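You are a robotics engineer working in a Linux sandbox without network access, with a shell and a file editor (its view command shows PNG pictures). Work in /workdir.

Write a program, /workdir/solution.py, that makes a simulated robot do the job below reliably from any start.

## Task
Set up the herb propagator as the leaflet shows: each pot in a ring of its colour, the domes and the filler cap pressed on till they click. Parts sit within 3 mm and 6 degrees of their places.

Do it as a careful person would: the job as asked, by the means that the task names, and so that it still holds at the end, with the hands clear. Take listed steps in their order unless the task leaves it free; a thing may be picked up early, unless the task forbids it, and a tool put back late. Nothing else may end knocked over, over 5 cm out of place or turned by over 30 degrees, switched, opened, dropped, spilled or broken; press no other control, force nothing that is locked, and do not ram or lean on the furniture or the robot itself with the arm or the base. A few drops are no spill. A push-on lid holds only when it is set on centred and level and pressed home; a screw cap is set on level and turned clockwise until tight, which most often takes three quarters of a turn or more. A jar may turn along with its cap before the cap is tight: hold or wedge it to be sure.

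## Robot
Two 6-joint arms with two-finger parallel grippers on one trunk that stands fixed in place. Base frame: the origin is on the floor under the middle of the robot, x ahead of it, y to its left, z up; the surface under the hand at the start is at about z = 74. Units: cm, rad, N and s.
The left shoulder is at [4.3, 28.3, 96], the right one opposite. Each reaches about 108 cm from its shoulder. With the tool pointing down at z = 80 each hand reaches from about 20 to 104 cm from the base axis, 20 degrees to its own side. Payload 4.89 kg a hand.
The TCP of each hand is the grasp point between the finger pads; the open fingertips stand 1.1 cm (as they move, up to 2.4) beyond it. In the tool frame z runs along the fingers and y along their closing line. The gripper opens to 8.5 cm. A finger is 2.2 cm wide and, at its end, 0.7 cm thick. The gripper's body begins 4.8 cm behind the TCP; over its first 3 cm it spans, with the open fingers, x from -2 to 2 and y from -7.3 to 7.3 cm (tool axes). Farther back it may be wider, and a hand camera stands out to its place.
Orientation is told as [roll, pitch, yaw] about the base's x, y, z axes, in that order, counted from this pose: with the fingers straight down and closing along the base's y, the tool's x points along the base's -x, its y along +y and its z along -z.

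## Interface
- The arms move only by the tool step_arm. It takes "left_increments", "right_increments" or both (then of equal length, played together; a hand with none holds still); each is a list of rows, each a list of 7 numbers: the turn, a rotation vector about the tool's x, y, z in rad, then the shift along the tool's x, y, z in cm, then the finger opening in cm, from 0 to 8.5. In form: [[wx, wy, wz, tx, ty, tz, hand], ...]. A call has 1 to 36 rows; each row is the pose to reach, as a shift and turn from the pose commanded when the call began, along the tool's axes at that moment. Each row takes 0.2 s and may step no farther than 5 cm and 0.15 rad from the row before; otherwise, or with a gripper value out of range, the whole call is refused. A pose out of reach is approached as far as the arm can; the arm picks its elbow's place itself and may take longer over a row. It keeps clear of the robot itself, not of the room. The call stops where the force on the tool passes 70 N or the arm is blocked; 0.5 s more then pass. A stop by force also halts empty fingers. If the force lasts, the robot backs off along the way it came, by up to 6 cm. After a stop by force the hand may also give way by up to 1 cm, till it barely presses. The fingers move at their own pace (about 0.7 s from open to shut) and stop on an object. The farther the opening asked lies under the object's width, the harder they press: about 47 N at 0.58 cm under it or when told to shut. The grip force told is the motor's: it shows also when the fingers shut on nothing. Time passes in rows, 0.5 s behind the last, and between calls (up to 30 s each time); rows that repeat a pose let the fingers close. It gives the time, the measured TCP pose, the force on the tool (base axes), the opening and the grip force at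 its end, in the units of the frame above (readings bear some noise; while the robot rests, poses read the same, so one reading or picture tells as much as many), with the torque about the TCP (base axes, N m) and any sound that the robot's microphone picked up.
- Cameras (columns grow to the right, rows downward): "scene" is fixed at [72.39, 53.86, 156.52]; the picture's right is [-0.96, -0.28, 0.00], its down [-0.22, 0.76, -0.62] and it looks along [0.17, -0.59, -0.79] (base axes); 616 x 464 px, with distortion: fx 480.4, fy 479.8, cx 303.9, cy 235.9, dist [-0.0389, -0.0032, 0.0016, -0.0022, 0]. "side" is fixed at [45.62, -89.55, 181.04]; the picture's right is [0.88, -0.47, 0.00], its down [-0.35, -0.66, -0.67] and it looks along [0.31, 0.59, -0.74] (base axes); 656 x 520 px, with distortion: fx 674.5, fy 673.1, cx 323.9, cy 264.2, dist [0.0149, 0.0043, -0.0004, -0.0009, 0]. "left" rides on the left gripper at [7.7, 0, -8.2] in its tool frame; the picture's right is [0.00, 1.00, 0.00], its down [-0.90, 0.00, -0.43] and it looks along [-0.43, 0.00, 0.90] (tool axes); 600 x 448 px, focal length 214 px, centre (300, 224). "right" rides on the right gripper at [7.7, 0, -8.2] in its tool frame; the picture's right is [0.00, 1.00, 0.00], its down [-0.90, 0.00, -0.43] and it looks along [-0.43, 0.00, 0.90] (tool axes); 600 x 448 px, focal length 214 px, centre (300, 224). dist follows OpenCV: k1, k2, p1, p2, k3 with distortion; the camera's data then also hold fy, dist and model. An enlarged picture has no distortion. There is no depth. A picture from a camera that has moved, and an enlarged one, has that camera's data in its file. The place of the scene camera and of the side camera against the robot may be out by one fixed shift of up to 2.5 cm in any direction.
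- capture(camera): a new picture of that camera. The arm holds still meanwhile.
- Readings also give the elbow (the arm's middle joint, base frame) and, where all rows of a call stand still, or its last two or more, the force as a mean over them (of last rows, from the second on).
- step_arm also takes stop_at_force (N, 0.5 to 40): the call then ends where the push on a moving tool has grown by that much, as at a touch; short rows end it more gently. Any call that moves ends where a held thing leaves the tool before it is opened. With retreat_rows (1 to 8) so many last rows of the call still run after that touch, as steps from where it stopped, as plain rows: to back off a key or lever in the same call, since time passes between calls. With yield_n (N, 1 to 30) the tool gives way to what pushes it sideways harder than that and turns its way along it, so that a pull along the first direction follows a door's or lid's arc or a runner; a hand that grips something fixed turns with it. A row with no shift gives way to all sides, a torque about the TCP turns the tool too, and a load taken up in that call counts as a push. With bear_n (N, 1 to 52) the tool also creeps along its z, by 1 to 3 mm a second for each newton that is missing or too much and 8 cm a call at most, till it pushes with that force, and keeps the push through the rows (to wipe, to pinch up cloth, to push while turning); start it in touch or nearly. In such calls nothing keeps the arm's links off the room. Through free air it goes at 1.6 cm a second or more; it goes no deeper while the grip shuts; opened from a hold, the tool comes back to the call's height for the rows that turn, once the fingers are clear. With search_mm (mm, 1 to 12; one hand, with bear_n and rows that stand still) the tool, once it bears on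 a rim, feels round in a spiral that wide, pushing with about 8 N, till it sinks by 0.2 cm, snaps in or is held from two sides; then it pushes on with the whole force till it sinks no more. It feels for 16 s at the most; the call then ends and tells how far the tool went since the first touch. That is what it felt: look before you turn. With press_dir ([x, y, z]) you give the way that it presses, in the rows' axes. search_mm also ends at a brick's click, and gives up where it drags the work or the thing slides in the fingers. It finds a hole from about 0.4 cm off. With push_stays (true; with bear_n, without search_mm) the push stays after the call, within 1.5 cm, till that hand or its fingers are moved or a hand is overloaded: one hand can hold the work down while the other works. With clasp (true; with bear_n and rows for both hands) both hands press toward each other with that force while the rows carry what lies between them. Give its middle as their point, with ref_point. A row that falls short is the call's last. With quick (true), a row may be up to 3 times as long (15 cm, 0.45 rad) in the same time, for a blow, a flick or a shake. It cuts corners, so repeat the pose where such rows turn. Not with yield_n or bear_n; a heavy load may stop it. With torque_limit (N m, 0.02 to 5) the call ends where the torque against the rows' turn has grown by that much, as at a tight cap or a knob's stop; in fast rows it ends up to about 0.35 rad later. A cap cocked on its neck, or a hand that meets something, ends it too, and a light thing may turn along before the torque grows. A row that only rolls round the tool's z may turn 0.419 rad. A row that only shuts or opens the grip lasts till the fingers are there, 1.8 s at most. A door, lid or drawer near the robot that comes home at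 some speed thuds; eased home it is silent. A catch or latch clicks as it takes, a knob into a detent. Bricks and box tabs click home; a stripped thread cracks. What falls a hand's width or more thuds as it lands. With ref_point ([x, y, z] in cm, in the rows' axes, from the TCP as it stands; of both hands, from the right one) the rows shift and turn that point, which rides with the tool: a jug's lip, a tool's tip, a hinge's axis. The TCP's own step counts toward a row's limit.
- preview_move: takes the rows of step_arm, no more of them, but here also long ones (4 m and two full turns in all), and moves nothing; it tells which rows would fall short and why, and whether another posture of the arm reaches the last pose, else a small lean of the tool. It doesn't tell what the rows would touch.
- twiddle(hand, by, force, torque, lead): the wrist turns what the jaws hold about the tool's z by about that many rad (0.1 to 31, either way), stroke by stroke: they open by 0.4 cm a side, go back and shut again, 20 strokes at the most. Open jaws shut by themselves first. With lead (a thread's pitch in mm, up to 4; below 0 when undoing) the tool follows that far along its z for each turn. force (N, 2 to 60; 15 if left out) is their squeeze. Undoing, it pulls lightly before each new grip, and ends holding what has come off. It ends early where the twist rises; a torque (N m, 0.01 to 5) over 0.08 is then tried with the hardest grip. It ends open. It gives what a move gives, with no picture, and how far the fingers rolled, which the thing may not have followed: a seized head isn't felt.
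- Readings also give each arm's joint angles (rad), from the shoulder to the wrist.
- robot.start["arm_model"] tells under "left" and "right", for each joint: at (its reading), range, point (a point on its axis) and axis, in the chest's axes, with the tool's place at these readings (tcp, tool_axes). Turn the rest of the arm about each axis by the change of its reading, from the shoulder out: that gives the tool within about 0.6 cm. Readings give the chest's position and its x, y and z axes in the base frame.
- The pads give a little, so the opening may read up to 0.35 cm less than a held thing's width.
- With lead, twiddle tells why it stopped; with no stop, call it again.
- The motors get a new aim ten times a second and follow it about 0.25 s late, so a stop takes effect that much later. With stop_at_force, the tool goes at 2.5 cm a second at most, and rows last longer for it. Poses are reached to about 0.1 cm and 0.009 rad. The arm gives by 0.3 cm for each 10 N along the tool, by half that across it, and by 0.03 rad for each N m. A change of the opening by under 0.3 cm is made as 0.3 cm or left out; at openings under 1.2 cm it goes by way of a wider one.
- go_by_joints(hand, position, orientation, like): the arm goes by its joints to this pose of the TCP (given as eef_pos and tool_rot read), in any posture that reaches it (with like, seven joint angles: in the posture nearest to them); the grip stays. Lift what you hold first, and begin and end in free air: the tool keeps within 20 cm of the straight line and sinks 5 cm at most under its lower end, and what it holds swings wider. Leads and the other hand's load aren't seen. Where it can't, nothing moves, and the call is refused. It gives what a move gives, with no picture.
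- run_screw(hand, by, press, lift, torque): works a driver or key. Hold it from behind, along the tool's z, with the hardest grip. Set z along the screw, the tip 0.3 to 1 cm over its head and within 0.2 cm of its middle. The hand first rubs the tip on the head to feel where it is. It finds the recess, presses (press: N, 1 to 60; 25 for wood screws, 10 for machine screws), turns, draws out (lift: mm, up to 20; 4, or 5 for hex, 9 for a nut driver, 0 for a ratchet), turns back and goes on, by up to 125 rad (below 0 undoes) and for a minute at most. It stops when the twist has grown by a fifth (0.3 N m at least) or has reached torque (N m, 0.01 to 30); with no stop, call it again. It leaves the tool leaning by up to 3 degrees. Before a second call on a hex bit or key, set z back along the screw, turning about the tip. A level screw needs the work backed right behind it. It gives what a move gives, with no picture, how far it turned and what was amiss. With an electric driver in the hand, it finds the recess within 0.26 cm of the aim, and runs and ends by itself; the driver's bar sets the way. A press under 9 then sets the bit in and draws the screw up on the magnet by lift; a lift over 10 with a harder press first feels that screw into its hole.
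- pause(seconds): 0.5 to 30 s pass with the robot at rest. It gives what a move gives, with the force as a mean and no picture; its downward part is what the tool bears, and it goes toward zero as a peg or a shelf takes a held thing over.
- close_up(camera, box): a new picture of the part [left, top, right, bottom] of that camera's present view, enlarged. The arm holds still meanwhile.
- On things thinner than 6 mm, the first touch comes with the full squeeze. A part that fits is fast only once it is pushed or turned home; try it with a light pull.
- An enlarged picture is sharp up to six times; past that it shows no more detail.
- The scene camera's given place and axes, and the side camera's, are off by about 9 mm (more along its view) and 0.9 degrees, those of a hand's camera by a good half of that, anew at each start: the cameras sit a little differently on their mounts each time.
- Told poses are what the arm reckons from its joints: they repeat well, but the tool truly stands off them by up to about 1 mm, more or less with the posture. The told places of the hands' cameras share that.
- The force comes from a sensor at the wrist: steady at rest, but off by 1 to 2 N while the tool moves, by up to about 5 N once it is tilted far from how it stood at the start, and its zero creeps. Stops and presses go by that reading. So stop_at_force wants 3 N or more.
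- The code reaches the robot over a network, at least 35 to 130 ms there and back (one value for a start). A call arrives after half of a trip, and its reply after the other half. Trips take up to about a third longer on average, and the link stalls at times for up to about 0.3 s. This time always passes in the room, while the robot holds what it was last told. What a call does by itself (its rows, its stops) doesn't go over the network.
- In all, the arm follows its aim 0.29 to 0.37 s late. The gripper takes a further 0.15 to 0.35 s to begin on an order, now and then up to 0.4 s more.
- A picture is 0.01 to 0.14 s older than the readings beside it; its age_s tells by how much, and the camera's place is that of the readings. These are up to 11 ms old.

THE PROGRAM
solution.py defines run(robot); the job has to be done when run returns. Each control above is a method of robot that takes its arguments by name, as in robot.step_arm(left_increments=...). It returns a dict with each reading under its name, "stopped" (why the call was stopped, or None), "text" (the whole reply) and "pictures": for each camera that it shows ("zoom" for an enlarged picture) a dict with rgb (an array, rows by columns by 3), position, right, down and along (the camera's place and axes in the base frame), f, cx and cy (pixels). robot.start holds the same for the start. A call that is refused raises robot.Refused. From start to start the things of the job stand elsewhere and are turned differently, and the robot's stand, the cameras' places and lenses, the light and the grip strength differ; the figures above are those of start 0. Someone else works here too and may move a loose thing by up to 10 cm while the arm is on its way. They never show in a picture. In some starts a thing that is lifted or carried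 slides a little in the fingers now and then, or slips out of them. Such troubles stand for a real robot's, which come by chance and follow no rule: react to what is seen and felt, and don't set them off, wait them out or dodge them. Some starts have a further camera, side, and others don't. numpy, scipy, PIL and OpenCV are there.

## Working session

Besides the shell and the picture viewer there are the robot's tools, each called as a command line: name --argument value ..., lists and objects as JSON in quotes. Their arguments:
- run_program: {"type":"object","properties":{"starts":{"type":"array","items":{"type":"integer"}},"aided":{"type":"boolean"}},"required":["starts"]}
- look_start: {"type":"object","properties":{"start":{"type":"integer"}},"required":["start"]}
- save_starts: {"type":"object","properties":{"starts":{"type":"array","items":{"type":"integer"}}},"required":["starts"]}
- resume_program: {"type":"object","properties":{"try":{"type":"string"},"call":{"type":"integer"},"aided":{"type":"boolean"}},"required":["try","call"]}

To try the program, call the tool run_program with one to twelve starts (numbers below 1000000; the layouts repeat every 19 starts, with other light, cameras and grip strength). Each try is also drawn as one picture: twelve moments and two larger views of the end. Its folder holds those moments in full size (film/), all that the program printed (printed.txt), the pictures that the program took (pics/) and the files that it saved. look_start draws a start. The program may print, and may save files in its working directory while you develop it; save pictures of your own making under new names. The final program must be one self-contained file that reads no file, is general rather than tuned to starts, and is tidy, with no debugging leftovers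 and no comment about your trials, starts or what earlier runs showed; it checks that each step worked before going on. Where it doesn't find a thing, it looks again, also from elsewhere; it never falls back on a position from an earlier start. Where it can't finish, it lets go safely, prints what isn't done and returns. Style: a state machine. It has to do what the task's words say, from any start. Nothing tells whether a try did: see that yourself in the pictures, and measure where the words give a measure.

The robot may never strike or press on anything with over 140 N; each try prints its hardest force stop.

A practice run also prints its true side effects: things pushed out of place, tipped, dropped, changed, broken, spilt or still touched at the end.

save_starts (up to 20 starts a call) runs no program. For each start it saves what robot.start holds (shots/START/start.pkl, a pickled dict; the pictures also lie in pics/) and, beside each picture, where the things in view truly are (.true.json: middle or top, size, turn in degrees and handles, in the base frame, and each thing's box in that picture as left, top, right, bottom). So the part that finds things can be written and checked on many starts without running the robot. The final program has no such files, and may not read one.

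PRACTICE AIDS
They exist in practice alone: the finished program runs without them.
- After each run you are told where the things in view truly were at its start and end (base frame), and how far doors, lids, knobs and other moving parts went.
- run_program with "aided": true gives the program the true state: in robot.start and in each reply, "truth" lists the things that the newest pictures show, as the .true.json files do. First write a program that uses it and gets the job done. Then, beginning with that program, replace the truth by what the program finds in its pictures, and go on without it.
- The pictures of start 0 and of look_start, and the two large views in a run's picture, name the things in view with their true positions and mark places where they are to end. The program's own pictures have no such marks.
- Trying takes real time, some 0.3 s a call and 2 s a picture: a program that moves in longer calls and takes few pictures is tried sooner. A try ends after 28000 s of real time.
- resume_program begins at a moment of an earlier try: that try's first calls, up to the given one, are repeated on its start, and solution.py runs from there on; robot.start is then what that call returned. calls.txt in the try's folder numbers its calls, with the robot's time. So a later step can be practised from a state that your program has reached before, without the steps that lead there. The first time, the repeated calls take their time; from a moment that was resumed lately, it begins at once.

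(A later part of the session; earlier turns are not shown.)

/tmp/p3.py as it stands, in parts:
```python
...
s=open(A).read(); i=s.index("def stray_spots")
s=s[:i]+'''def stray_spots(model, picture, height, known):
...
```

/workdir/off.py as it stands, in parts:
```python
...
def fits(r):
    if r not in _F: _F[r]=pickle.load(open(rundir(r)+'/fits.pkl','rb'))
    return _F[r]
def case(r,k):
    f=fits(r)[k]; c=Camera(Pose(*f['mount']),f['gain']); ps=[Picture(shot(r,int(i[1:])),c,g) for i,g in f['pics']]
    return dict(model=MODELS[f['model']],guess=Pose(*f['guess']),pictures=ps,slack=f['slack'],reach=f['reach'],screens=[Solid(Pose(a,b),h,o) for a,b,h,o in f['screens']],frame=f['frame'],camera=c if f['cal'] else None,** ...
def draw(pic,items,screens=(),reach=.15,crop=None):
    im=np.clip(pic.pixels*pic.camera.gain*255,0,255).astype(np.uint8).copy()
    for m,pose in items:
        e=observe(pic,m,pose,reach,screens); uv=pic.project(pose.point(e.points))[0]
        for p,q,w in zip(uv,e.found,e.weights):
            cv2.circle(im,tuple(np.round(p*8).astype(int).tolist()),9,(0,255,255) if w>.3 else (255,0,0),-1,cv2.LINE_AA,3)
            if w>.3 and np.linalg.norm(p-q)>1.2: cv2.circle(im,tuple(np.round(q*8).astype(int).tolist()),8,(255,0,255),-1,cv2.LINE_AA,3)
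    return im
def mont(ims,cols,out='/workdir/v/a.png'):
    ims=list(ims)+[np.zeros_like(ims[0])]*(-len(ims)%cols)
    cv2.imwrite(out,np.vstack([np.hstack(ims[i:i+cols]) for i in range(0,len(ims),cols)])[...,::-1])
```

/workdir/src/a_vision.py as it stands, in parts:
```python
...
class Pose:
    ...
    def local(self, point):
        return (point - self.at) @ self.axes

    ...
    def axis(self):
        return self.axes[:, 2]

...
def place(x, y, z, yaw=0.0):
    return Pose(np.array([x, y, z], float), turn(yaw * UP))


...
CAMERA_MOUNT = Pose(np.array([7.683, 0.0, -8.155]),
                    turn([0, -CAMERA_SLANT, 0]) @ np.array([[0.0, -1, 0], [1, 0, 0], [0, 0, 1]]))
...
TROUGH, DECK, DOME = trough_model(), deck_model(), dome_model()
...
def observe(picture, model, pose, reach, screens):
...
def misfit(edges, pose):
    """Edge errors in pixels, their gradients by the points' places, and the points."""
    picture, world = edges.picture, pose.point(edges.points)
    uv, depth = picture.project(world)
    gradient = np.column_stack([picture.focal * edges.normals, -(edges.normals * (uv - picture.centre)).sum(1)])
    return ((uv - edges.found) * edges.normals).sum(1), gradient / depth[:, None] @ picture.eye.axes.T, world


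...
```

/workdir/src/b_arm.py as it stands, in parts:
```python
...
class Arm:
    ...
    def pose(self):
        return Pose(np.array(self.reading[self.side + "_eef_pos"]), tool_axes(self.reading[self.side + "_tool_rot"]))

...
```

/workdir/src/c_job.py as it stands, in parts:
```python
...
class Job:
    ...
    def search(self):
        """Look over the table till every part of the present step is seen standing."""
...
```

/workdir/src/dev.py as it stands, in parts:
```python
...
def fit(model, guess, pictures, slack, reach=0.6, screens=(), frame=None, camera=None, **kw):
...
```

run_program --starts '[1,8,13,16]' --aided true

```text
start 1: the program ran to its end; ended at 1067 s after 508 calls; force stops 0; side effects: none; picture: runs/037_start1/film.png
truly, at the start (base frame, cm): propagator trough middle [83.0, -3.2, 76.1], turned -90.0 degrees; gauge tube middle [83.0, 19.3, 78.2], turned -90.0 degrees; red-tipped float middle [76.0, 19.3, 79.3], turned -90.0 degrees; pot deck middle [88.5, 32.5, 75.8], turned 0.0 degrees; orange basil pot middle [102.0, -33.2, 77.1], turned -27.0 degrees; orange basil pot middle [91.3, -33.5, 77.1], turned -90.0 degrees; yellow parsley pot middle [94.2, -41.1, 77.1], turned -119.0 degrees; yellow parsley pot middle [98.9, -24.9, 77.1], turned -90.0 degrees; purple chive pot middle [107.5, -49.5, 76.7], turned 66.0 degrees; purple chive pot middle [84.6, -49.4, 76.7], turned 55.0 degrees; clear dome middle [83.7, -24.9, 76.8], turned -90.0 degrees; clear dome middle [83.7, -33.5, 76.8], turned -90.0 degrees; blue filler cap middle [90.0, 19.3, 75.6], turned -90.0 degrees; clear dome middle [83.7, -42.1, 76.8], turned -90.0 degrees; clear dome middle [76.1, -24.9, 76.8], turned -90.0 degrees; clear dome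 middle [76.1, -33.5, 76.8], turned -90.0 degrees
truly, at the end (base frame, cm): propagator trough middle [83.0, -3.2, 76.1], turned -90.0 degrees; gauge tube middle [82.9, 19.1, 78.2], turned -90.0 degrees; red-tipped float middle [75.3, 17.9, 79.4], turned -81.0 degrees; pot deck middle [83.0, -3.3, 78.8], turned -89.0 degrees; orange basil pot middle [79.3, 7.1, 77.5], turned -2.0 degrees; orange basil pot middle [86.5, 7.2, 77.5], turned 20.0 degrees; yellow parsley pot middle [86.6, -0.4, 77.5], turned -93.0 degrees; yellow parsley pot middle [79.4, -0.4, 77.5], turned 15.0 degrees; purple chive pot middle [104.2, -37.1, 76.2], turned -116.0 degrees; purple chive pot middle [86.6, -8.0, 77.5], turned 86.0 degrees; clear dome middle [80.7, -23.3, 76.8], turned -96.0 degrees; clear dome middle [79.8, -31.9, 76.8], turned -96.0 degrees; blue filler cap middle [79.5, -15.1, 78.2], turned 151.0 degrees; clear dome middle [78.9, -40.4, 76.8], turned -96.0 degrees; clear dome middle [73.1, -22.5, 76.8], turned -96.0 degrees; clear dome middle [72.2, -31.1, 76.8], turned -96.0 degrees
R106.5 psi27 lean74 hook a0 b4.0 s0.90 -> R100.7 psi-4 lean89 GAIN 5.8 moved 6.4
R105.3 psi-18 lean74 FAKE psi-47 hook a-47 b3.0 s0.90 -> R96.2 psi-2 lean74 GAIN 7.0 moved 9.3
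R106.6 psi-34 lean74 hook a-34 b1.9 s0.55 -> R102.5 psi-38 lean74 GAIN 4.2 moved 5.0
R107.1 psi-32 lean74 hook a-32 b4.0 s0.90 -> R99.8 psi-46 lean75 GAIN 7.4 moved 8.9
R107.0 psi17 lean74 hook a-0 b3.0 s0.90 -> R99.8 psi-8 lean90 GAIN 7.3 moved 7.7
R105.7 psi-7 lean74 FAKE psi-36 hook a-36 b4.0 s0.90 -> R97.7 psi-7 lean75 GAIN 6.1 moved 8.2
Not done: purple pot in the front purple ring; dome on the pot in the back orange ring; dome on the pot in the front orange ring; dome on the pot in the back yellow ring; dome on the pot in the front yellow ring; dome on the pot in the back purple ring; dome on the pot in the front purple ring; gauge tube in LEVEL; float in the gauge tube
approach:19 grasp:19 carry:19 align:7 insert:7 check:6 press:1 check_others:1 search:1 put_down:12 examine:18 rake:6 drops 0 moves 0 sim 1067 real 1159 calls 508

start 8: the program ran to its end; ended at 632 s after 328 calls; force stops 0; side effects: none; picture: runs/037_start8/film.png
truly, at the start (base frame, cm): propagator trough middle [85.0, -3.0, 76.1], turned -90.0 degrees; gauge tube middle [83.0, 19.3, 78.2], turned -90.0 degrees; red-tipped float middle [76.0, 19.3, 79.3], turned -90.0 degrees; pot deck middle [88.5, 32.5, 75.8], turned 0.0 degrees; orange basil pot middle [97.5, -29.3, 77.1], turned 133.0 degrees; orange basil pot middle [90.2, -35.5, 77.1], turned -91.0 degrees; yellow parsley pot middle [91.8, -42.2, 77.1], turned -99.0 degrees; yellow parsley pot middle [110.2, -30.8, 76.7], turned -82.0 degrees; purple chive pot middle [100.9, -46.9, 77.1], turned 89.0 degrees; purple chive pot middle [90.4, -26.9, 77.1], turned -91.0 degrees; clear dome middle [82.8, -26.7, 76.8], turned -91.0 degrees; clear dome middle [82.6, -35.3, 76.8], turned -91.0 degrees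; blue filler cap middle [90.0, 19.3, 75.6], turned -90.0 degrees; clear dome middle [82.4, -43.9, 76.8], turned -91.0 degrees; clear dome middle [75.2, -26.5, 76.8], turned -91.0 degrees; clear dome middle [75.0, -35.1, 76.8], turned -91.0 degrees
truly, at the end (base frame, cm): propagator trough middle [85.0, -3.0, 76.1], turned -90.0 degrees; gauge tube middle [83.0, 19.5, 78.2], turned -90.0 degrees; red-tipped float middle [79.2, 16.6, 75.3], turned -16.0 degrees; pot deck middle [85.1, -3.0, 78.8], turned -90.0 degrees; orange basil pot middle [81.6, 7.4, 77.5], turned 158.0 degrees; orange basil pot middle [88.8, 7.4, 77.5], turned -122.0 degrees; yellow parsley pot middle [88.8, -0.2, 77.5], turned -70.0 degrees; yellow parsley pot middle [113.4, -40.8, 76.2], turned 68.0 degrees; purple chive pot middle [81.6, -7.8, 77.5], turned 113.0 degrees; purple chive pot middle [88.8, -7.8, 77.5], turned -37.0 degrees; clear dome middle [82.8, -26.7, 76.8], turned -91.0 degrees; clear dome middle [82.6, -35.3, 76.8], turned -91.0 degrees; blue filler cap middle [81.6, -14.8, 78.2], turned 154.0 degrees; clear dome middle [82.4, -43.9, 76.8], turned -91.0 degrees; clear dome middle [75.2, -26.5, 76.8], turned -91.0 degrees; clear dome middle [75.0, -35.1, 76.8], turned -91.0 degrees
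R106.5 psi17 lean75 FAKE psi63 hook a0 b3.0 s0.70 -> R100.8 psi-1 lean90 GAIN 8.1 moved 8.1
Not done: yellow pot in the front yellow ring; dome on the pot in the back orange ring; dome on the pot in the front orange ring; dome on the pot in the back yellow ring; dome on the pot in the front yellow ring; dome on the pot in the back purple ring; dome on the pot in the front purple ring; gauge tube in LEVEL; float in the gauge tube
approach:14 grasp:14 carry:14 align:7 insert:7 check:6 press:1 check_others:1 search:1 put_down:7 examine:8 rake:1 drops 0 moves 0 sim 632 real 664 calls 328

start 13: the program ran to its end; ended at 74 s after 44 calls; force stops 0; side effects: none; picture: runs/037_start13/film.png
truly, at the start (base frame, cm): propagator trough middle [83.6, -4.0, 76.1], turned -89.0 degrees; gauge tube middle [83.0, 19.3, 78.2], turned -90.0 degrees; red-tipped float middle [76.0, 19.3, 79.3], turned -90.0 degrees; pot deck middle [88.5, 32.5, 75.8], turned 0.0 degrees; orange basil pot middle [108.9, -38.6, 76.7], turned -8.0 degrees; orange basil pot middle [90.4, -34.4, 77.1], turned -88.0 degrees; yellow parsley pot middle [90.6, -41.4, 77.1], turned 161.0 degrees; yellow parsley pot middle [99.6, -28.5, 77.1], turned 57.0 degrees; purple chive pot middle [99.0, -39.1, 77.1], turned -25.0 degrees; purple chive pot middle [90.2, -25.8, 77.1], turned -88.0 degrees; clear dome middle [82.6, -26.1, 76.8], turned -88.0 degrees; clear dome middle [82.8, -34.7, 76.8], turned -88.0 degrees; blue filler cap middle [90.0, 19.3, 75.6], turned -90.0 degrees; clear dome middle [83.1, -43.3, 76.8], turned -88.0 degrees; clear dome middle [75.0, -26.3, 76.8], turned -88.0 degrees; clear dome middle [75.2, -34.9, 76.8], turned -88.0 degrees
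truly, at the end (base frame, cm): propagator trough middle [83.6, -4.0, 76.1], turned -89.0 degrees; gauge tube middle [83.0, 19.3, 78.2], turned -90.0 degrees; red-tipped float middle [76.0, 19.3, 79.3], turned -90.0 degrees; pot deck middle [83.7, -4.3, 79.3], turned -89.0 degrees; orange basil pot middle [108.9, -38.6, 76.7], turned -8.0 degrees; orange basil pot middle [90.4, -34.4, 77.1], turned -88.0 degrees; yellow parsley pot middle [90.6, -41.4, 77.1], turned 161.0 degrees; yellow parsley pot middle [99.6, -28.5, 77.1], turned 57.0 degrees; purple chive pot middle [99.0, -39.1, 77.1], turned -25.0 degrees; purple chive pot middle [90.2, -25.8, 77.1], turned -88.0 degrees; clear dome middle [82.6, -26.1, 76.8], turned -88.0 degrees; clear dome middle [82.8, -34.7, 76.8], turned -88.0 degrees; blue filler cap middle [90.0, 19.3, 75.6], turned -90.0 degrees; clear dome middle [83.1, -43.3, 76.8], turned -88.0 degrees; clear dome middle [75.0, -26.3, 76.8], turned -88.0 degrees; clear dome middle [75.2, -34.9, 76.8], turned -88.0 degrees
Not done: deck in the trough; filler cap in FILL; orange pot in the back orange ring; orange pot in the front orange ring; yellow pot in the back yellow ring; yellow pot in the front yellow ring; purple pot in the back purple ring; purple pot in the front purple ring; dome on the pot in the back orange ring; dome on the pot in the front orange ring; dome on the pot in the back yellow ring; dome on the pot in the front yellow ring; dome on the pot in the back purple ring; dome on the pot in the front purple ring; gauge tube in LEVEL; float in the gauge tube
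approach:1 grasp:1 carry:1 align:1 insert:1 drops 0 moves 0 sim 74 real 69 calls 44

start 16: the program ran to its end; ended at 1077 s after 500 calls; force stops 0; side effects: none; picture: runs/037_start16/film.png
truly, at the start (base frame, cm): propagator trough middle [85.0, -3.0, 76.1], turned -90.0 degrees; gauge tube middle [83.0, 19.3, 78.2], turned -90.0 degrees; red-tipped float middle [76.0, 19.3, 79.3], turned -90.0 degrees; pot deck middle [88.5, 32.5, 75.8], turned 0.0 degrees; orange basil pot middle [85.5, -48.9, 76.7], turned -96.0 degrees; orange basil pot middle [91.3, -33.5, 77.1], turned -90.0 degrees; yellow parsley pot middle [91.3, -42.1, 77.1], turned -90.0 degrees; yellow parsley pot middle [109.2, -32.5, 76.7], turned -135.0 degrees; purple chive pot middle [101.3, -44.9, 77.1], turned -162.0 degrees; purple chive pot middle [91.3, -24.9, 77.1], turned -90.0 degrees; clear dome middle [83.7, -24.9, 76.8], turned -90.0 degrees; clear dome middle [83.7, -33.5, 76.8], turned -90.0 degrees; blue filler cap middle [90.0, 19.3, 75.6], turned -90.0 degrees; clear dome middle [83.7, -42.1, 76.8], turned -90.0 degrees; clear dome middle [76.1, -24.9, 76.8], turned -90.0 degrees; clear dome middle [76.1, -33.5, 76.8], turned -90.0 degrees
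truly, at the end (base frame, cm): propagator trough middle [85.0, -3.0, 76.1], turned -90.0 degrees; gauge tube middle [82.8, 19.5, 78.2], turned -91.0 degrees; red-tipped float middle [76.0, 19.7, 79.4], turned -90.0 degrees; pot deck middle [85.1, -3.0, 78.8], turned -90.0 degrees; orange basil pot middle [88.6, 7.5, 77.5], turned -91.0 degrees; orange basil pot middle [81.4, 7.4, 77.5], turned -61.0 degrees; yellow parsley pot middle [88.7, -0.1, 77.5], turned -66.0 degrees; yellow parsley pot middle [105.7, -45.0, 76.2], turned 94.0 degrees; purple chive pot middle [81.5, -7.7, 77.5], turned -132.0 degrees; purple chive pot middle [88.8, -7.7, 77.5], turned -50.0 degrees; clear dome middle [81.2, -24.7, 76.8], turned -94.0 degrees; clear dome middle [80.6, -33.3, 76.8], turned -94.0 degrees; blue filler cap middle [81.5, -14.8, 78.2], turned 154.0 degrees; clear dome middle [80.0, -41.8, 76.8], turned -94.0 degrees; clear dome middle [73.7, -24.1, 76.8], turned -94.0 degrees; clear dome middle [73.0, -32.7, 76.8], turned -94.0 degrees
R107.0 psi8 lean74 hook a8 b3.0 s0.90 -> R97.8 psi16 lean75 GAIN 9.2 moved 9.4
R107.1 psi-8 lean75 hook a-8 b3.0 s0.90 -> R97.2 psi-2 lean75 GAIN 9.9 moved 9.9
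R108.5 psi52 lean75 hook a0 b3.0 s0.90 -> R106.0 psi10 lean75 GAIN 2.6 moved 3.9
R107.0 psi10 lean74 hook a10 b4.0 s0.90 -> R98.3 psi19 lean75 GAIN 8.7 moved 8.9
R107.1 psi-15 lean74 hook a0 b3.0 s0.90 -> R97.7 psi-8 lean75 GAIN 9.3 moved 9.4
R107.0 psi9 lean74 hook a0 b2.3 s0.70 -> R99.1 psi8 lean74 GAIN 7.9 moved 7.9
Not done: yellow pot in the front yellow ring; dome on the pot in the back orange ring; dome on the pot in the front orange ring; dome on the pot in the back yellow ring; dome on the pot in the front yellow ring; dome on the pot in the back purple ring; dome on the pot in the front purple ring; gauge tube in LEVEL; float in the gauge tube
approach:19 grasp:19 carry:19 align:7 insert:7 check:6 press:1 check_others:1 search:1 put_down:12 examine:18 rake:6 drops 0 moves 0 sim 1076 real 1149 calls 500
```

```bash
cd /workdir; awk '/^== find_trough/{f=1} f' runs/037_start13/log.txt | cut -c1-200 | head -70; echo; awk '/^== rake/{n++} {a[NR]=$0; if(/^== rake/) last=NR} END{for(i=last-6;i<last+34;i++) print a[i]}' runs/037_start8/log.txt | cut -c1-170
```

```text
== find_trough call 13 t 21 real 19 None
   #14 29s l 34rows [74.76 -0.84 95.4 ] [-0.    0.4  -3.04] F [1.4, 2.3, 0.4] gap 8.53 0.1 
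      fit2 trough p6 s0.95 [83.67 -4.17 77.61] d [-0.33  0.33 -0.18] ax(deg) [0.4 0.6] yaw -89.63 ERR [ 0.05 -0.19 -0.19] tilt 0 yaw -89.0 
      fit3 trough p6 s0.19 [ 76.59 -11.03  77.95] d [-1.16 -2.03  0.16] ax(deg) [-0.3  0.3] yaw -2.40 ERR [-7.   -7.04  0.15] tilt 0 yaw -89.0 
      fit4 trough p6 s0.25 [ 83.86 -21.35  77.5 ] d [ 1.61 -0.6  -0.29] ax(deg) [0.  0.1] yaw -89.17 ERR [  0.26 -17.35  -0.3 ] tilt 0 yaw -89.0 
      fit5 trough p6 s0.09 [ 82.   -25.05  78.31] d [0.75 0.7  0.52] ax(deg) [-0.1 -0. ] yaw -98.09 ERR [ -1.6  -21.05   0.51] tilt 0 yaw -89.0 
      fit6 trough p6 s0.34 [83.61  9.09 77.32] d [-0.64 -1.91 -0.47] ax(deg) [0. 0.] yaw -89.81 ERR [ 0.01 13.09 -0.48] tilt 0 yaw -89.0 
      fit7 trough p6 s0.21 [ 83.94 -23.15  77.5 ] d [-1.81  3.1  -0.29] ax(deg) [0.1 0. ] yaw -88.79 ERR [  0.34 -19.15  -0.3 ] tilt 0 yaw -89.0 
      fit8 trough p6 s0.36 [83.61  7.93 77.33] d [ 1.86 -0.32 -0.46] ax(deg) [0. 0.] yaw -89.70 ERR [ 0.   11.92 -0.47] tilt 0 yaw -89.0 
      fit9 trough p6 s0.45 [83.62  4.39 77.35] d [-1.13 -2.11 -0.44] ax(deg) [0.1 0.1] yaw -89.67 ERR [ 0.02  8.38 -0.45] tilt 0 yaw -89.0 
   #16 31s l 3rows [79.26 -4.06 90.95] [0.   0.25 3.12] F [-0.1, 1.3, 0.4] gap 8.53 0.1 
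   #18 33s l 6rows [79.23 -6.48 91.05] [ 0.    0.3  -2.66] F [0.7, 1.2, 0.7] gap 8.53 0.0 
      fit10 trough p8 s0.90 [83.67 -4.19 77.75] d [ 0.   -0.02 -0.04] ax(deg) [-0.  0.] yaw -89.63 ERR [ 0.07 -0.19 -0.05] tilt 0 yaw -89.0 
== choose call 19 t 33 real 29 None
      fit11 filler cap p1 s0.72 [89.98 19.1  74.29] d [ 0.23 -0.15 -0.  ] ax(deg) [ 0. -0.] [56  0  0  0]/[72  0  0  0] ERR [-0.02 -0.2  -0.11] tilt 0 
      fit12 dome p1 s0.46 [116.91   4.36  74.29] d [-0.09 -0.89  0.  ] ax(deg) [-0.  0.] [27  0  0]/[48 34  0] ERR [34.31 30.46 -0.11] tilt 0 
      fit13 float p1 s0.82 [75.92 19.24 74.29] d [-0.08 -0.01 -0.  ] ax(deg) [0. 0.] [33 42]/[33 53] ERR [-0.08 -0.06 -0.06] tilt 0 
      loose: deck [88.5 32.4 74.8]; filler cap [90.  19.1 74.3]; float [75.9 19.2 74.3]
      fit14 dome p2 s0.61 [83.31 20.61 74.29] d [-0.19 -0.39  0.  ] ax(deg) [ 0. -0.] [18  0  0]/[19 29  0] ERR [ 0.71 46.71 -0.11] tilt 0 
      loose: deck [88.5 32.4 74.8]; filler cap [90.  19.1 74.3]; float [75.9 19.2 74.3]; dome [83.3 20.6 74.3]
      fit15 gauge tube p3 s0.63 [82.92 19.15 74.29] d [-0.08 -0.1   0.  ] ax(deg) [ 0. -0.] [26 29  8]/[36 32 26] ERR [-0.08 -0.15 -0.11] tilt 0 
      loose: deck [88.5 32.4 74.8]; filler cap [90.  19.1 74.3]; float [75.9 19.2 74.3]; gauge tube [82.9 19.2 74.3]
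== pick call 19 t 33 real 30 None
== approach call 19 t 33 real 31 ('deck', 'in the trough', 0)
      grip left cost 1.61 pick [ 0.    0.2  -1.75] put [0.   0.2  2.97] [88.47 32.42 74.79] lean 0 
   #20 37s l 10rows [89.44 31.9  87.68] [-0.01  0.2  -1.75] F [-0.1, 0.4, 0.8] gap 3.31 0.0 
   #21 39s l 5rows [89.46 31.97 84.62] [ 0.    0.21 -1.75] F [-0.3, 0.8, 1.5] gap 3.31 0.1 
      fit16 deck p10 s0.98 [88.47 32.42 74.8 ] d [-0.    0.01  0.01] ax(deg) [0.  0.1] yaw -0.27 ERR [-0.03 -0.08  0.05] tilt 0 yaw 0.0 
== grasp call 23 t 39 real 36 ('deck', 'in the trough', 0)
   #24 44s l 18rows [89.32 31.98 77.85] [ 0.    0.2  -1.74] F [-0.4, 0.7, 0.7] gap 3.31 0.0 
      fit17 deck p11 s0.98 [88.47 32.43 74.79] d [-0.    0.01 -0.01] ax(deg) [0.1 0.1] yaw -0.29 ERR [-0.03 -0.07  0.04] tilt 0 yaw 0.0 
   #26 45s l 1rows [89.32 31.97 77.85] [ 0.    0.2  -1.74] F [-0.3, 0.5, 0.9] gap 1.97 33.9 
== carry call 26 t 45 real 42 ('deck', 'in the trough', 1)
   #27 47s l 6rows [89.34 31.97 89.65] [ 0.    0.2  -1.74] F [-0.5, 1.3, -1.0] gap 1.97 33.9 
   #28 51s l 14rows [70.08 -5.2  97.59] [0.01 0.19 2.98] F [-0.1, 1.0, -0.3] gap 1.97 34.9 
== align call 28 t 51 real 47 ('deck', 'in the trough', 1)
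      fit18 trough p12 s0.92 [83.73 -4.09 77.48] d [ 0.07  0.11 -0.31] ax(deg) [0.  0.1] yaw -89.39 ERR [ 0.13 -0.09 -0.32] tilt 0 yaw -89.0 
      fit19 deck p13 s0.88 [70.59 -4.3  94.53] d [0.04 0.02 0.  ] ax(deg) [0.3 0.2] yaw -89.59 ERR [-0.    0.01 -0.02] tilt 0 yaw -89.0 
   #31 53s l 5rows [83.27 -5.08 86.55] [0.   0.2  2.98] F [-0.4, 0.8, -0.8] gap 1.97 34.5 
   #32 55s l 4rows [83.16 -5.16 83.59] [0.   0.2  2.98] F [0.5, 0.7, -0.9] gap 1.97 33.8 
== insert call 32 t 55 real 53 ('deck', 'in the trough', 1)
   #33 58s l 11rows [83.17 -5.16 81.25] [0.01 0.2  2.99] F [0.3, 0.0, 1.0] gap 1.97 34.9 ['stopped in row 10 (left hand): touch; the commanded pose now lies on t']
   #34 59s l 1rows [83.17 -5.14 81.24] [0.01 0.2  2.98] F [0.4, 0.7, 0.2] gap 3.28 0.0 
   #35 60s l 3rows [83.18 -5.13 85.33] [0.01 0.2  2.98] F [0.5, 1.1, 0.3] gap 3.28 0.1 
== check_deck call 35 t 60 real 58 ('deck', 'in the trough', 1)
      fit20 deck p14 s0.98 [83.67 -4.36 78.16] d [ 0.   -0.16  0.41] ax(deg) [-0.   1.7] yaw -89.32 ERR [-0.03 -0.02 -0.09] tilt 2 yaw -89.0 
== find_trough call 36 t 60 real 59 ('deck', 'in the trough', 1)
   #37 62s l 5rows [74.8  -0.82 95.33] [-0.    0.4  -3.04] F [1.1, 2.7, 0.4] gap 8.47 0.1 
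   #39 65s l 7rows [75.25 22.25 95.29] [ 0.    0.4  -2.75] F [0.9, 1.6, 0.8] gap 8.47 0.0 
   #41 68s l 12rows [ 74.23 -23.54  95.25] [0.   0.4  3.04] F [1.0, 2.0, 0.6] gap 8.47 0.0 
== finish call 42 t 68 real 66 ('deck', 'in the trough', 1)
   #43 73s l 18rows [ 54.08  48.01 105.04] [ 0.   0.  -2.2] F [-0.4, 0.0, 0.3] gap 8.47 0.0 
   #44 74s r 2rows [ 53.98 -47.99 104.99] [ 0.   -0.   -0.26] F [1.0, 0.4, 0.0] gap 8.53 0.0 

      fit100 float p75 s0.82 [75.98 19.22 74.34] d [ 0.   -0.02  0.03] ax(deg) [0.2 0.2] [48 25]/[48 35] ERR [-0.01 -0.06 -0.01] tilt 0 
== grasp call 194 t 334 real 341 ('float', 'as a rake', 0)
   #195 337s r 12rows [75.52 18.5  85.15] [ 0.    0.4  -2.18] F [0.8, 0.6, 0.7] gap 2.36 0.1 
      fit101 float p76 s0.80 [76.   19.25 74.35] d [0.02 0.03 0.01] ax(deg) [0.2 0.2] [48 26]/[48 39] ERR [ 0.01 -0.04 -0.  ] tilt 0 
   #197 339s r 1rows [75.52 18.5  85.15] [ 0.    0.4  -2.18] F [0.8, 0.7, 0.8] gap 0.92 40.8 
== carry call 197 t 339 real 344 ('float', 'as a rake', 1)
== rake call 197 t 339 real 344 ('float', 'as a rake', 1)
   #198 340s r 5rows [75.49 18.49 94.7 ] [ 0.    0.4  -2.18] F [1.6, 1.3, -0.6] gap 0.92 41.1 
   #199 344s r 16rows [106.78 -38.78  91.11] [ 0.84 -0.1  -1.81] F [-2.5, 2.1, 0.2] gap 0.92 40.7 
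      fit102 float p77 s0.57 [113.26 -44.48  84.61] d [-0.1   0.08  0.02] ax(deg) [-31.9  34.4] [16 20]/[24 33] ERR [-0.   -0.01  0.06] tilt 55 
      fit103 float p77 s0.39 [111.23 -46.9   86.18] d [ 0.01  0.15 -0.02] ax(deg) [-19.2  48.9] [14  8]/[26 25] ERR [-0.93 -1.18  0.76] tilt 55 
      fit104 float p77 s0.39 [111.44 -47.38  85.94] d [-0.17  0.09  0.14] ax(deg) [-19.1  49. ] [14  9]/[26 27] ERR [-0.71 -1.65  0.51] tilt 55 
      fit105 float p77 s0.40 [112.26 -45.59  85.41] d [-0.11  0.35  0.1 ] ax(deg) [-26.5  42. ] [19  0]/[29 13] ERR [-0.52 -0.46  0.47] tilt 55 
      fit106 float p77 s0.27 [112.54 -46.23  85.06] d [-0.23  0.12  0.15] ax(deg) [-26.4  42.1] [14  0]/[30 15] ERR [-0.24 -1.1   0.12] tilt 55 
      fit107 float p77 s0.57 [113.25 -44.48  84.62] d [-0.1   0.08  0.03] ax(deg) [-31.9  34.4] [16 20]/[24 33] ERR [-0.   -0.01  0.06] tilt 55 
      fit108 float p77 s0.54 [113.48 -44.78  84.4 ] d [-0.27  0.2   0.21] ax(deg) [-32.1  34. ] [17 20]/[25 37] ERR [ 0.21 -0.34 -0.14] tilt 55 
      fit109 float p77 s0.31 [114.07 -43.12  83.9 ] d [-0.06 -0.15 -0.19] ax(deg) [-36.5  25.1] [16  6]/[28 37] ERR [ 0.41  0.55 -0.37] tilt 55 
      fit110 float p77 s0.31 [114.35 -43.66  83.63] d [-0.17 -0.27 -0.06] ax(deg) [-36.6  25.1] [15  7]/[26 38] ERR [ 0.69  0.01 -0.64] tilt 55 
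      fit111 float p77 s0.20 [114.74 -41.15  83.71] d [ 0.08  0.09 -0.11] ax(deg) [-40.7  13.9] [10  0]/[20 25] ERR [ 0.72  1.55 -0.42] tilt 55 
      fit112 float p77 s0.19 [114.99 -41.75  83.35] d [-0.06 -0.09 -0.06] ax(deg) [-40.6  13.9] [11  0]/[25 27] ERR [ 0.98  0.96 -0.77] tilt 55 
      fit113 yellow pot p78 s0.76 [115.58 -42.9   75.55] d [ 0.02  0.02 -0.09] ax(deg) [-53.2 -15.4] [19 13 21 24 16]/[27 20 23 24 24] ERR [-0.02 -0.03  0.05] tilt 75 
   #202 349s r 19rows [108.09 -40.29  84.47] [ 0.84 -0.1  -1.81] F [-2.4, 0.3, 0.0] gap 0.92 41.0 
   #203 354s r 24rows [101.26 -33.04  84.52] [ 0.85 -0.1  -1.81] F [-2.1, 0.0, 2.0] gap 0.95 40.8 
   #204 356s r 3rows [101.93 -33.7   84.45] [ 0.84 -0.1  -1.81] F [-3.1, 1.4, -0.2] gap 0.95 40.6 
== put_down call 204 t 356 real 364 ('float', 'as a rake', 1)
   #205 357s r 4rows [101.9  -33.78  90.75] [ 0.84 -0.1  -1.81] F [-1.8, 1.5, -0.2] gap 0.95 40.5 
   #206 361s r 15rows [75.36 18.53 94.68] [ 0.01  0.4  -2.17] F [1.2, -0.2, 0.5] gap 0.95 40.4 
   #207 364s r 7rows [75.48 18.42 89.  ] [ 0.01  0.4  -2.18] F [1.7, 1.2, 1.0] gap 0.95 40.7 
   #208 366s r 13rows [75.51 18.55 87.63] [ 0.01  0.4  -2.18] F [1.8, 0.9, 1.5] gap 0.95 41.0 ['stopped in row 9 (right hand): touch; the commanded pose now lies on t']
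   #209 367s r 2rows [75.48 18.51 88.4 ] [ 0.01  0.4  -2.18] F [0.9, 1.0, 0.1] gap 0.95 41.4 
   #210 370s r 12rows [75.35 18.23 85.12] [ 0.01  0.4  -2.17] F [1.1, 0.8, 0.8] gap 0.95 41.3 ['stopped in row 12 (right hand): touch; the commanded pose now lies on ']
   #211 372s r 1rows [75.35 18.23 85.11] [ 0.01  0.4  -2.17] F [1.2, 0.6, 0.4] gap 2.32 0.0 
   #212 373s r 3rows [75.34 18.21 88.99] [ 0.01  0.4  -2.17] F [1.2, 1.0, -0.4] gap 2.32 0.1 
== choose call 212 t 373 real 383 ('float', 'as a rake', 1)
== examine call 212 t 373 real 383 ('float', 'as a rake', 1)
      clues [('yellow pot', [107.0, -37.9, 76.4]), ('float', [75.9, 19.0, 79.4])]
   #213 378s r 16rows [101.79 -41.09  90.94] [ 0.4   0.21 -1.63] F [0.6, 0.5, 0.4] gap 8.51 0.1 
   #215 382s r 13rows [ 93.79 -38.93  90.93] [ 0.    0.01 -2.83] F [0.7, 0.4, 0.6] gap 8.51 0.0 
   #217 384s r 7rows [ 97.82 -40.92  91.02] [ 0.    0.75 -2.83] F [-0.2, 1.2, -0.1] gap 8.51 0.2 
      fit114 yellow pot p81 s0.79 [110.05 -38.07  76.27] d [ 0.01 -0.05 -0.09] ax(deg) [-57.3  -0.8] [47 52 62 70 53]/[72 62 73 72 72] ERR [ 0.05 -0.1  -0.13] tilt 90 
```

```bash
cd /workdir && sed -n 286,310p src/a_vision.py; python - <<'E'
import glob,re
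import numpy as np
out=[]
for f in sorted(glob.glob('runs/0[23]*/log.txt')):
    B=open(f).read().split('\n== '); tr=None; row=f[5:-8].replace('start','')
    for i,b in enumerate(B):
        if b.startswith('find_trough'):
            m=re.findall(r'trough p\d+ s0\.\d+.*?(ERR \[.*?\])',b); tr=m[-1][4:] if m else ''
        if b.startswith('align') and "'deck'" in b.split('\n')[0]:
            m=re.search(r'trough p\d+ s\S+ \[.*?\] d (\[.*?\])',b); z=re.findall(r'rows \[\s*\S+\s+\S+\s+(\S+?)\s*\]',b)
            if i+2<len(B) and B[i+1].startswith('insert') and z:
                z2=re.findall(r'rows \[\s*\S+\s+\S+\s+(\S+?)\s*\]',B[i+1]); c=re.search(r'deck p\d+ s\S+ \[.*?\] d (\[.*?\]) ax\(deg\) (\[.*?\])',B[i+2]) if B[i+2].startswith('check_deck') else None
                f3=lambda s:np.array(s.strip('[]').split(),float)
                out.append((row,f3(tr)[:2] if tr else None,f3(m.group(1))[:2] if m else None,round(float(z2[0])-float(z[-1])+2.8,2),f3(c.group(1)) if c else None))
print(len(out))
print('stop heights',sorted(o[3] for o in out))
E_=np.array([o[1] for o in out if o[1] is not None]); print('trough err mean/std/max',E_.mean(0),E_.std(0),np.abs(E_).max(0))
A=np.array([o[1]+o[2] for o in out if o[1] is not None and o[2] is not None and np.abs(o[2]).max()<1]); print('align err',A.mean(0),A.std(0),np.abs(A).max(0))
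D=np.array([o[4] for o in out if o[4] is not None]); print('deck d',D.mean(0),D.std(0),np.abs(D).max(0))
for o in out:
    if o[3]>0.2 or o[1] is not None and np.abs(o[1]).max()>.13: print(o)
E
```

```text
DECK_THICKNESS = 0.4
LEDGE_HEIGHT = 3.8


def trough_model():
    """The trough's frame is that of the deck on its ledges."""
    outline = Outline(rounded_plate(29.1, 15.1, 0.8, 0.1 - LEDGE_HEIGHT, 0.3), "green", count=200)
    walls = [block(29.2, 0.3, -LEDGE_HEIGHT, 0.4, y=y) for y in (7.45, -7.45)]
    walls += [block(0.3, 15.2, -LEDGE_HEIGHT, 0.4, x=x) for x in (14.45, -14.45)]
    marks = [("green", weight / 26, x, y) for weight, margin in ((1, -1.5), (-1, 2.5))
             for x, y, _ in rounded_plate(29.2 + 2 * margin, 15.2 + 2 * margin, 5.0, 0)]
    return Model("trough", [outline], walls, Marks(-1.5, 1.0, marks, np.radians(np.arange(-180, 0, 4))))


def deck_model():
    knob = cylinder(1.0, 0, 2.5, x=1.0)
    outlines = [Outline(lathe((2.9, 0), x=x, y=y), colour, "pale", (knob,), ABOVE) for colour, x, y in RINGS]
    outlines += [Outline(lathe((radius, 0), x=x, y=y), "darker", "pale", (), ABOVE, NEAR, 24)
                 for radius, (x, y) in ((1.3, FILL), (0.9, LEVEL))]
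    outlines.append(Outline(rounded_plate(28.4, 14.4, 0.5, 0.0), "lighter", None, (), ABOVE, FAR, 120))
    marks = [(colour, 2.5, x, y) for colour, x, y in RINGS]
    marks += [("pale", 0.2, x, y) for x, y in ((-6.6, 0), (1, 0), (8.6, 0), (12, 0), (9.2, 5.5), (9.2, -5.5))]
    return Model("deck", outlines, [block(28.4, 14.4, -DECK_THICKNESS, 0), knob],
                 Marks(0, 2.3, marks, np.radians(np.arange(-180, 180, 4))),
                 band=(0.45, 2.4), width=2.0, depth=0.8, grip_x=1.0)
68
stop heights [-0.13, -0.11, -0.1, -0.1, -0.09, -0.08, -0.08, -0.08, -0.07, -0.07, -0.06, -0.06, -0.05, -0.05, -0.05, -0.04, -0.03, -0.03, -0.03, -0.03, -0.03, -0.03, -0.02, -0.02, -0.02, -0.02, -0.01, -0.01, -0.0, 0.0, 0.0, 0.0, 0.0, 0.0, -0.0, 0.01, 0.01, 0.01, 0.01, 0.01, 0.01, 0.01, 0.02, 0.03, 0.03, 0.03, 0.04, 0.04, 0.04, 0.04, 0.04, 0.04, 0.05, 0.05, 0.05, 0.05, 0.06, 0.06, 0.06, 0.06, 0.07, 0.07, 0.09, 0.09, 0.1, 0.46, 0.61, 0.79]
trough err mean/std/max [0.06565217 0.02195652] [0.04954805 0.12098544] [0.18 0.25]
align err [-0.01630435  0.03217391] [0.08297089 0.13310527] [0.17 0.31]
deck d [ 0.00606061 -0.00757576  0.01560606] [0.03472309 0.04880576 0.05441504] [0.08 0.16 0.41]
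('027_42', array([0.04, 0.15]), array([-0.12,  0.12]), -0.07, array([-0.05,  0.05, -0.02]))
('027_45', array([ 0.16, -0.03]), array([-0.02, -0.07]), 0.02, array([-0.  ,  0.  , -0.01]))
('028_47', array([0.09, 0.24]), array([-0.07, -0.13]), 0.09, array([0.01, 0.02, 0.02]))
('028_50', array([ 0.06, -0.17]), array([-0.06, -0.02]), 0.0, array([-0.02, -0.05,  0.03]))
('028_52', array([ 0.08, -0.15]), array([0.03, 0.15]), 0.01, array([-0.03, -0.06,  0.03]))
('031_66', array([0.12, 0.19]), array([-0.21, -0.1 ]), 0.05, array([-0.01,  0.  ,  0.04]))
('032_50', array([ 0.06, -0.17]), array([-0.18, -0.02]), -0.08, array([ 0.02, -0.03,  0.02]))
('033_42', array([0.03, 0.14]), array([-0.14,  0.14]), 0.06, array([ 0.04, -0.09,  0.01]))
('033_66', array([0.13, 0.2 ]), array([-0.21, -0.11]), 0.79, None)
('033_66', array([0.12, 0.19]), array([-0.23, -0.1 ]), -0.02, array([0.03, 0.03, 0.02]))
('034_42', array([0.04, 0.16]), array([-0.12,  0.13]), 0.07, array([ 0.06, -0.03,  0.02]))
('034_43', array([0.05, 0.16]), array([-0.1 ,  0.15]), 0.01, array([-0.02,  0.09, -0.  ]))
('034_45', array([ 0.15, -0.01]), array([-0.02, -0.04]), 0.01, array([ 0.03,  0.04, -0.02]))
('034_47', array([0.11, 0.24]), array([-0.1 , -0.09]), 0.09, array([0.  , 0.03, 0.02]))
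('036_1', array([0.18, 0.13]), array([-0.21, -0.1 ]), 0.1, array([ 0.03, -0.09,  0.04]))
('036_13', array([ 0.06, -0.2 ]), array([0.07, 0.07]), 0.61, None)
('036_13', array([ 0.04, -0.25]), array([-0.05, -0.05]), -0.03, array([-0.02, -0.06,  0.03]))
('037_1', array([0.17, 0.13]), array([-0.2, -0.1]), -0.0, array([0.  , 0.03, 0.02]))
('037_13', array([ 0.07, -0.19]), array([0.07, 0.11]), 0.46, array([ 0.  , -0.16,  0.41]))
```

```bash
cd /workdir && cat > /tmp/q.py <<'E'
exec(open('/workdir/off.py').read())
for r in ('37_13','34_47','33_66','32_50','36_1','34_42','31_72','33_57','34_44'):
    F=fits(r); ks=[k for k,f in enumerate(F) if f['model']=='trough' and len(f['pics'])==2]; k=ks[0]; c=case(r,k); res=fit(**c); t=[x for x in F[k]['truth'] if 'trough' in x['name']][0]
    P=place(t['centre'][0],t['centre'][1],77.8,res.pose.yaw); s=r+' f%.0f '%c['pictures'][0].focal
    for pic in c['pictures']:
        e=observe(pic,TROUGH,P,0.5,c['screens']); err,g,w=misfit(e,P); cm=err/np.linalg.norm(g,axis=1); L=P.local(w); ok=e.weights>.3
        for nm,m in (('+y',L[:,0]<-14.3),('-y',L[:,0]>14.3),('far',L[:,1]>7.3),('near',L[:,1]<-7.3)): s+=' %s %5.2f(%d/%d)'%(nm,np.median(cm[m&ok]) if (m&ok).any() else 9,(m&ok).sum(),m.sum())
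        s+=' |'
    print(s,(res.pose.at-P.at).round(2))
    if r=='37_13': ims=[draw(p,[(TROUGH,P)],c['screens'],0.5) for p in c['pictures']]; mont([cv2.resize(i,None,fx=1.5,fy=1.5) for i in ims],2)
E
python /tmp/q.py
```

```text
37_13 f399  +y  0.02(35/35) -y -0.12(34/34) far  0.02(70/70) near  0.12(57/57) | +y  0.04(36/36) -y -0.12(23/23) far -0.01(68/68) near  0.14(62/62) | [ 0.07 -0.19 -0.05]
34_47 f419  +y -0.24(34/34) -y  0.07(34/34) far -0.11(70/70) near  0.09(54/54) | +y -0.24(36/36) -y  0.02(23/23) far -0.11(68/68) near  0.11(61/61) | [0.11 0.24 0.07]
33_66 f376  +y -0.11(34/34) -y  0.23(35/35) far -0.02(70/70) near  0.18(52/52) | +y -0.11(36/36) -y  0.05(21/21) far -0.08(69/69) near  0.17(63/63) | [ 0.12  0.2  -0.08]
32_50 f381  +y  0.18(35/35) -y  0.03(34/34) far  0.04(70/70) near  0.11(53/53) | +y  0.17(36/36) -y -0.08(21/21) far  0.00(69/69) near  0.13(63/63) | [ 0.06 -0.17 -0.06]
36_1 f402  +y -0.09(35/35) -y -0.04(35/35) far -0.09(70/70) near  0.23(49/49) | +y -0.12(36/36) -y -0.02(21/21) far -0.10(68/68) near  0.21(63/63) | [ 0.18  0.13 -0.01]
34_42 f391  +y -0.14(34/34) -y -0.01(35/35) far -0.08(70/70) near  0.04(54/54) | +y -0.17(36/36) -y  0.04(31/31) far -0.06(69/69) near  0.05(54/54) | [0.04 0.16 0.04]
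31_72 f406  +y -0.10(35/35) -y -0.03(34/34) far  0.05(70/70) near  0.06(56/56) | +y -0.08(36/36) -y -0.02(22/22) far  0.01(69/69) near  0.07(63/63) | [ 0.02  0.12 -0.03]
33_57 f404  +y  0.03(35/35) -y -0.02(35/35) far -0.05(70/70) near  0.07(56/56) | +y  0.04(35/35) -y  0.01(23/23) far -0.06(69/69) near  0.12(62/62) | [ 0.07 -0.03 -0.  ]
34_44 f396  +y -0.05(35/35) -y -0.04(34/34) far  0.00(71/71) near  0.13(61/61) | +y -0.06(36/36) -y -0.06(23/23) far  0.00(68/68) near  0.13(62/62) | [0.07 0.05 0.01]
```

View /workdir/v/a.png

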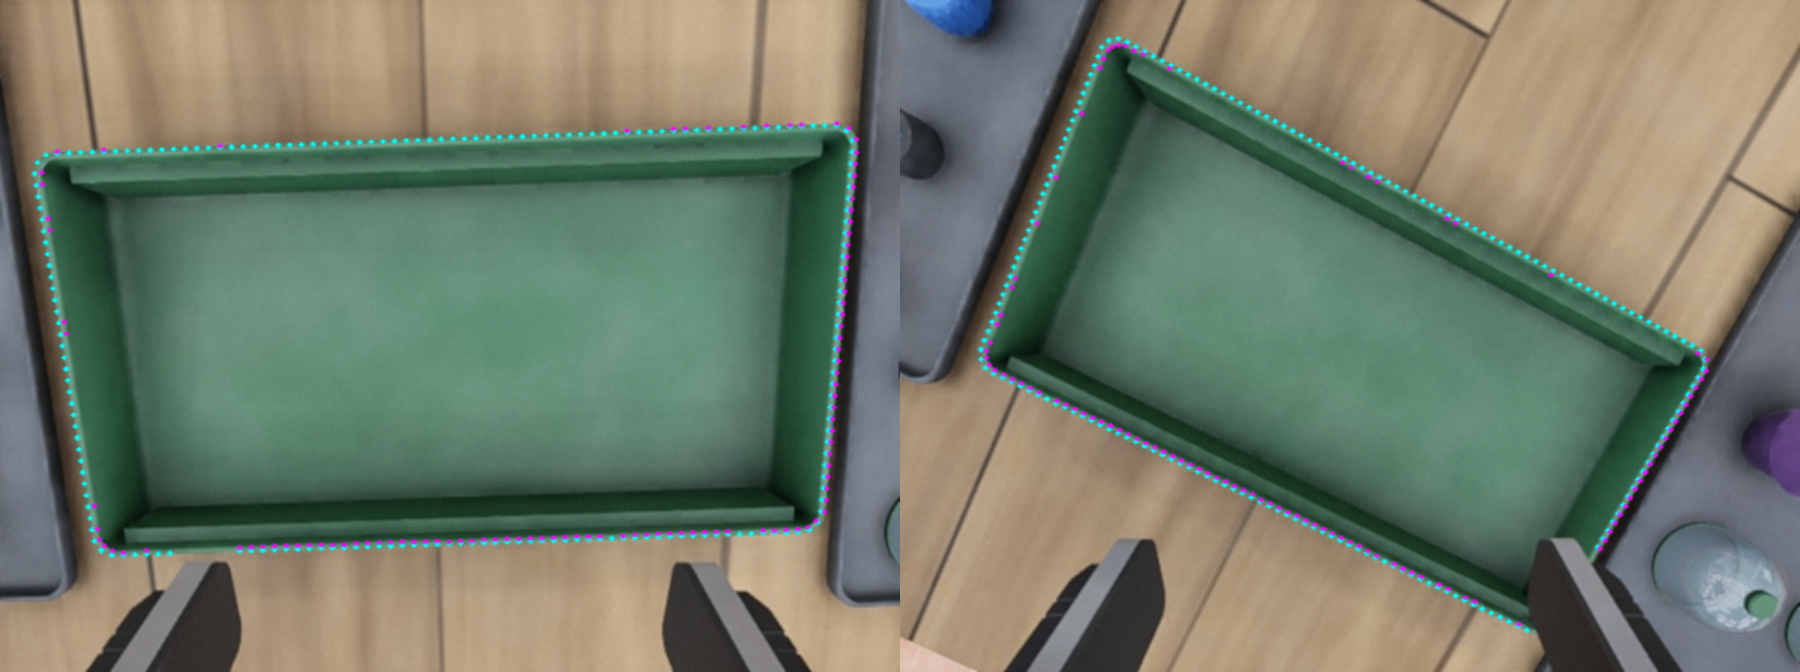

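```bash
cd /workdir && sed -n 440,519p src/a_vision.py; cat > /tmp/q.py <<'E'
exec(open('/workdir/off.py').read())
for r in ('37_13','34_47','33_66','32_50','36_1'):
    F=fits(r); ks=[k for k,f in enumerate(F) if f['model']=='trough' and len(f['pics'])==2]; k=ks[0]; c=case(r,k); t=[x for x in F[k]['truth'] if 'trough' in x['name']][0]
    g=c['guess']; s=r+' yaw %s z %.2f mount %s'%(t['yaw'],g.at[2],(c['pictures'][0].camera.mount.at-CAMERA_MOUNT.at).round(2))
    for d in (-.4,0,.4):
        c['guess']=Pose(np.r_[t['centre'][0],t['centre'][1]+d,g.at[2]],g.axes); res=fit(**c); s+=' %s'%(res.pose.at[:2]-t['centre'][:2]).round(2)
    print(s,np.degrees(res.pose.yaw).round(2),np.degrees(res.pose.axis[:2]).round(2))
E
python /tmp/q.py
```

```text
        uv, depth = self.project(points)
        seen = (depth > 1) & (uv > 3).all(1) & (uv < self.size - 4).all(1)
        eye = self.eye.at
        for solid in [*self.fingers, *screens]:
            seen[seen] = ~solid.crossed(eye, points[seen], 0.08)
        return seen


# ---------------------------------------------------------------- fitting outlines

@dataclass
class Edges:
    """Outline points (in the part's frame) with the edges that a picture shows for them."""
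    picture: Picture
    points: np.ndarray
    normals: np.ndarray
    found: np.ndarray
    weights: np.ndarray
    outline: np.ndarray


def trace(picture, outline, pose):
    """Evenly spaced points of an outline as the picture sees it, with their outward normals."""
    uv, depth = picture.project(pose.point(outline.points))
    hull = cv2.convexHull(uv.astype(np.float32), returnPoints=False)[:, 0]
    first, second = hull, np.roll(hull, -1)
    sides = uv[second] - uv[first]
    lengths = np.linalg.norm(sides, axis=1) + 1e-9
    ends = np.cumsum(lengths)
    along = (np.arange(outline.count) + 0.5) * ends[-1] / outline.count
    k = np.searchsorted(ends, along)
    share = 1 - (ends[k] - along) / lengths[k]
    share = share * depth[first[k]] / (share * depth[first[k]] + (1 - share) * depth[second[k]])
    points = outline.points[first[k]] * (1 - share[:, None]) + outline.points[second[k]] * share[:, None]
    normals = sides[k, ::-1] * [1, -1] / lengths[k, None]
    world, eye = pose.point(points), picture.eye.at
    keep = np.full(len(points), outline.faces(unit(eye - world.mean(0)) @ pose.axis))
    for solid in outline.apart:
        keep &= ~solid.crossed(pose.local(eye), points, 0.03, beyond=True)
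    if outline.side:
        rise = picture.project(world + 0.1 * pose.axis)[0] - picture.project(world)[0]
        keep &= outline.side * (rise * normals).sum(1) > 0
    return points[keep], normals[keep]


def find_edges(picture, uv, normals, outline, reach):
    """The best matching edge within reach (pixels) along each normal, and how well it matches."""
    step = max(0.5, reach / 20)
    side = max(2, int(round(2.0 / step)))
    span = int(np.ceil(reach / step)) + side
    offsets = np.arange(-span, span + 1) * step
    line = uv[:, None] + offsets[None, :, None] * normals[:, None]
    across = (normals[:, ::-1] * [1, -1])[:, None]
    profile = sum(picture.sample(line + shift * across) for shift in (-1.2, 0, 1.2)) / 3
    inner, outer, middle = profile[:, :-2 * side], profile[:, 2 * side:], offsets[side:-side]
    contrast = np.linalg.norm(inner - outer, axis=2)
    match = edge_likeness(inner, outer, outline) * ramp(contrast, 0.03, 0.1)
    best = (match * np.sqrt(contrast) * np.exp(-0.5 * (middle / reach) ** 2)).argmax(1)
    rows, between, offset = np.arange(len(uv)), offsets[1:] - step / 2, middle[best]
    fall = np.maximum(-np.diff(np.einsum("nkc,nc->nk", profile ** GAMMA, (inner - outer)[rows, best])), 0) ** 2
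    for _ in range(3):
        near = (fall + 1e-12) * np.exp(-0.5 * ((between - offset[:, None]) / (0.8 * side * step)) ** 2)
        offset = near @ between / near.sum(1)
    return uv + offset[:, None] * normals, match[rows, best]


def observe(picture, model, pose, reach, screens):
    traced = [trace(picture, outline, pose) for outline in model.outlines]
    points, normals = np.vstack([t[0] for t in traced]), np.vstack([t[1] for t in traced])
    index = np.repeat(np.arange(len(traced)), [len(t[0]) for t in traced])
    seen = picture.shows(pose.point(points), screens)
    points, normals, index = points[seen], normals[seen], index[seen]
    uv, depth = picture.project(pose.point(points))
    weights = np.zeros(len(points))
    for k in np.unique(index):
        own = index == k
        pixels = np.clip(reach * picture.focal / depth[own].mean(), 2, 90)
        uv[own], weights[own] = find_edges(picture, uv[own], normals[own], model.outlines[k], pixels)
    return Edges(picture, points, normals, uv, weights, index)

37_13 yaw -89.0 z 77.79 mount [ 0.27  0.22 -0.07] [ 0.07 -0.19] [ 0.07 -0.19] [ 0.07 -0.19] -89.63 [-0.  0.]
34_47 yaw -90.0 z 77.87 mount [ 0.7   0.34 -1.19] [0.11 0.24] [0.11 0.24] [0.11 0.24] -89.97 [-0.  0.]
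33_66 yaw -90.0 z 77.76 mount [-0.65 -0.04  0.93] [0.12 0.2 ] [0.12 0.2 ] [0.12 0.2 ] -89.91 [-0.  0.]
32_50 yaw -90.0 z 77.78 mount [-0.82  0.34  0.63] [ 0.06 -0.17] [ 0.06 -0.17] [ 0.06 -0.17] -90.19 [0. 0.]
36_1 yaw -90.0 z 77.81 mount [-0.51  0.34 -0.44] [0.18 0.13] [0.18 0.13] [0.18 0.13] -89.65 [-0.  0.]
```

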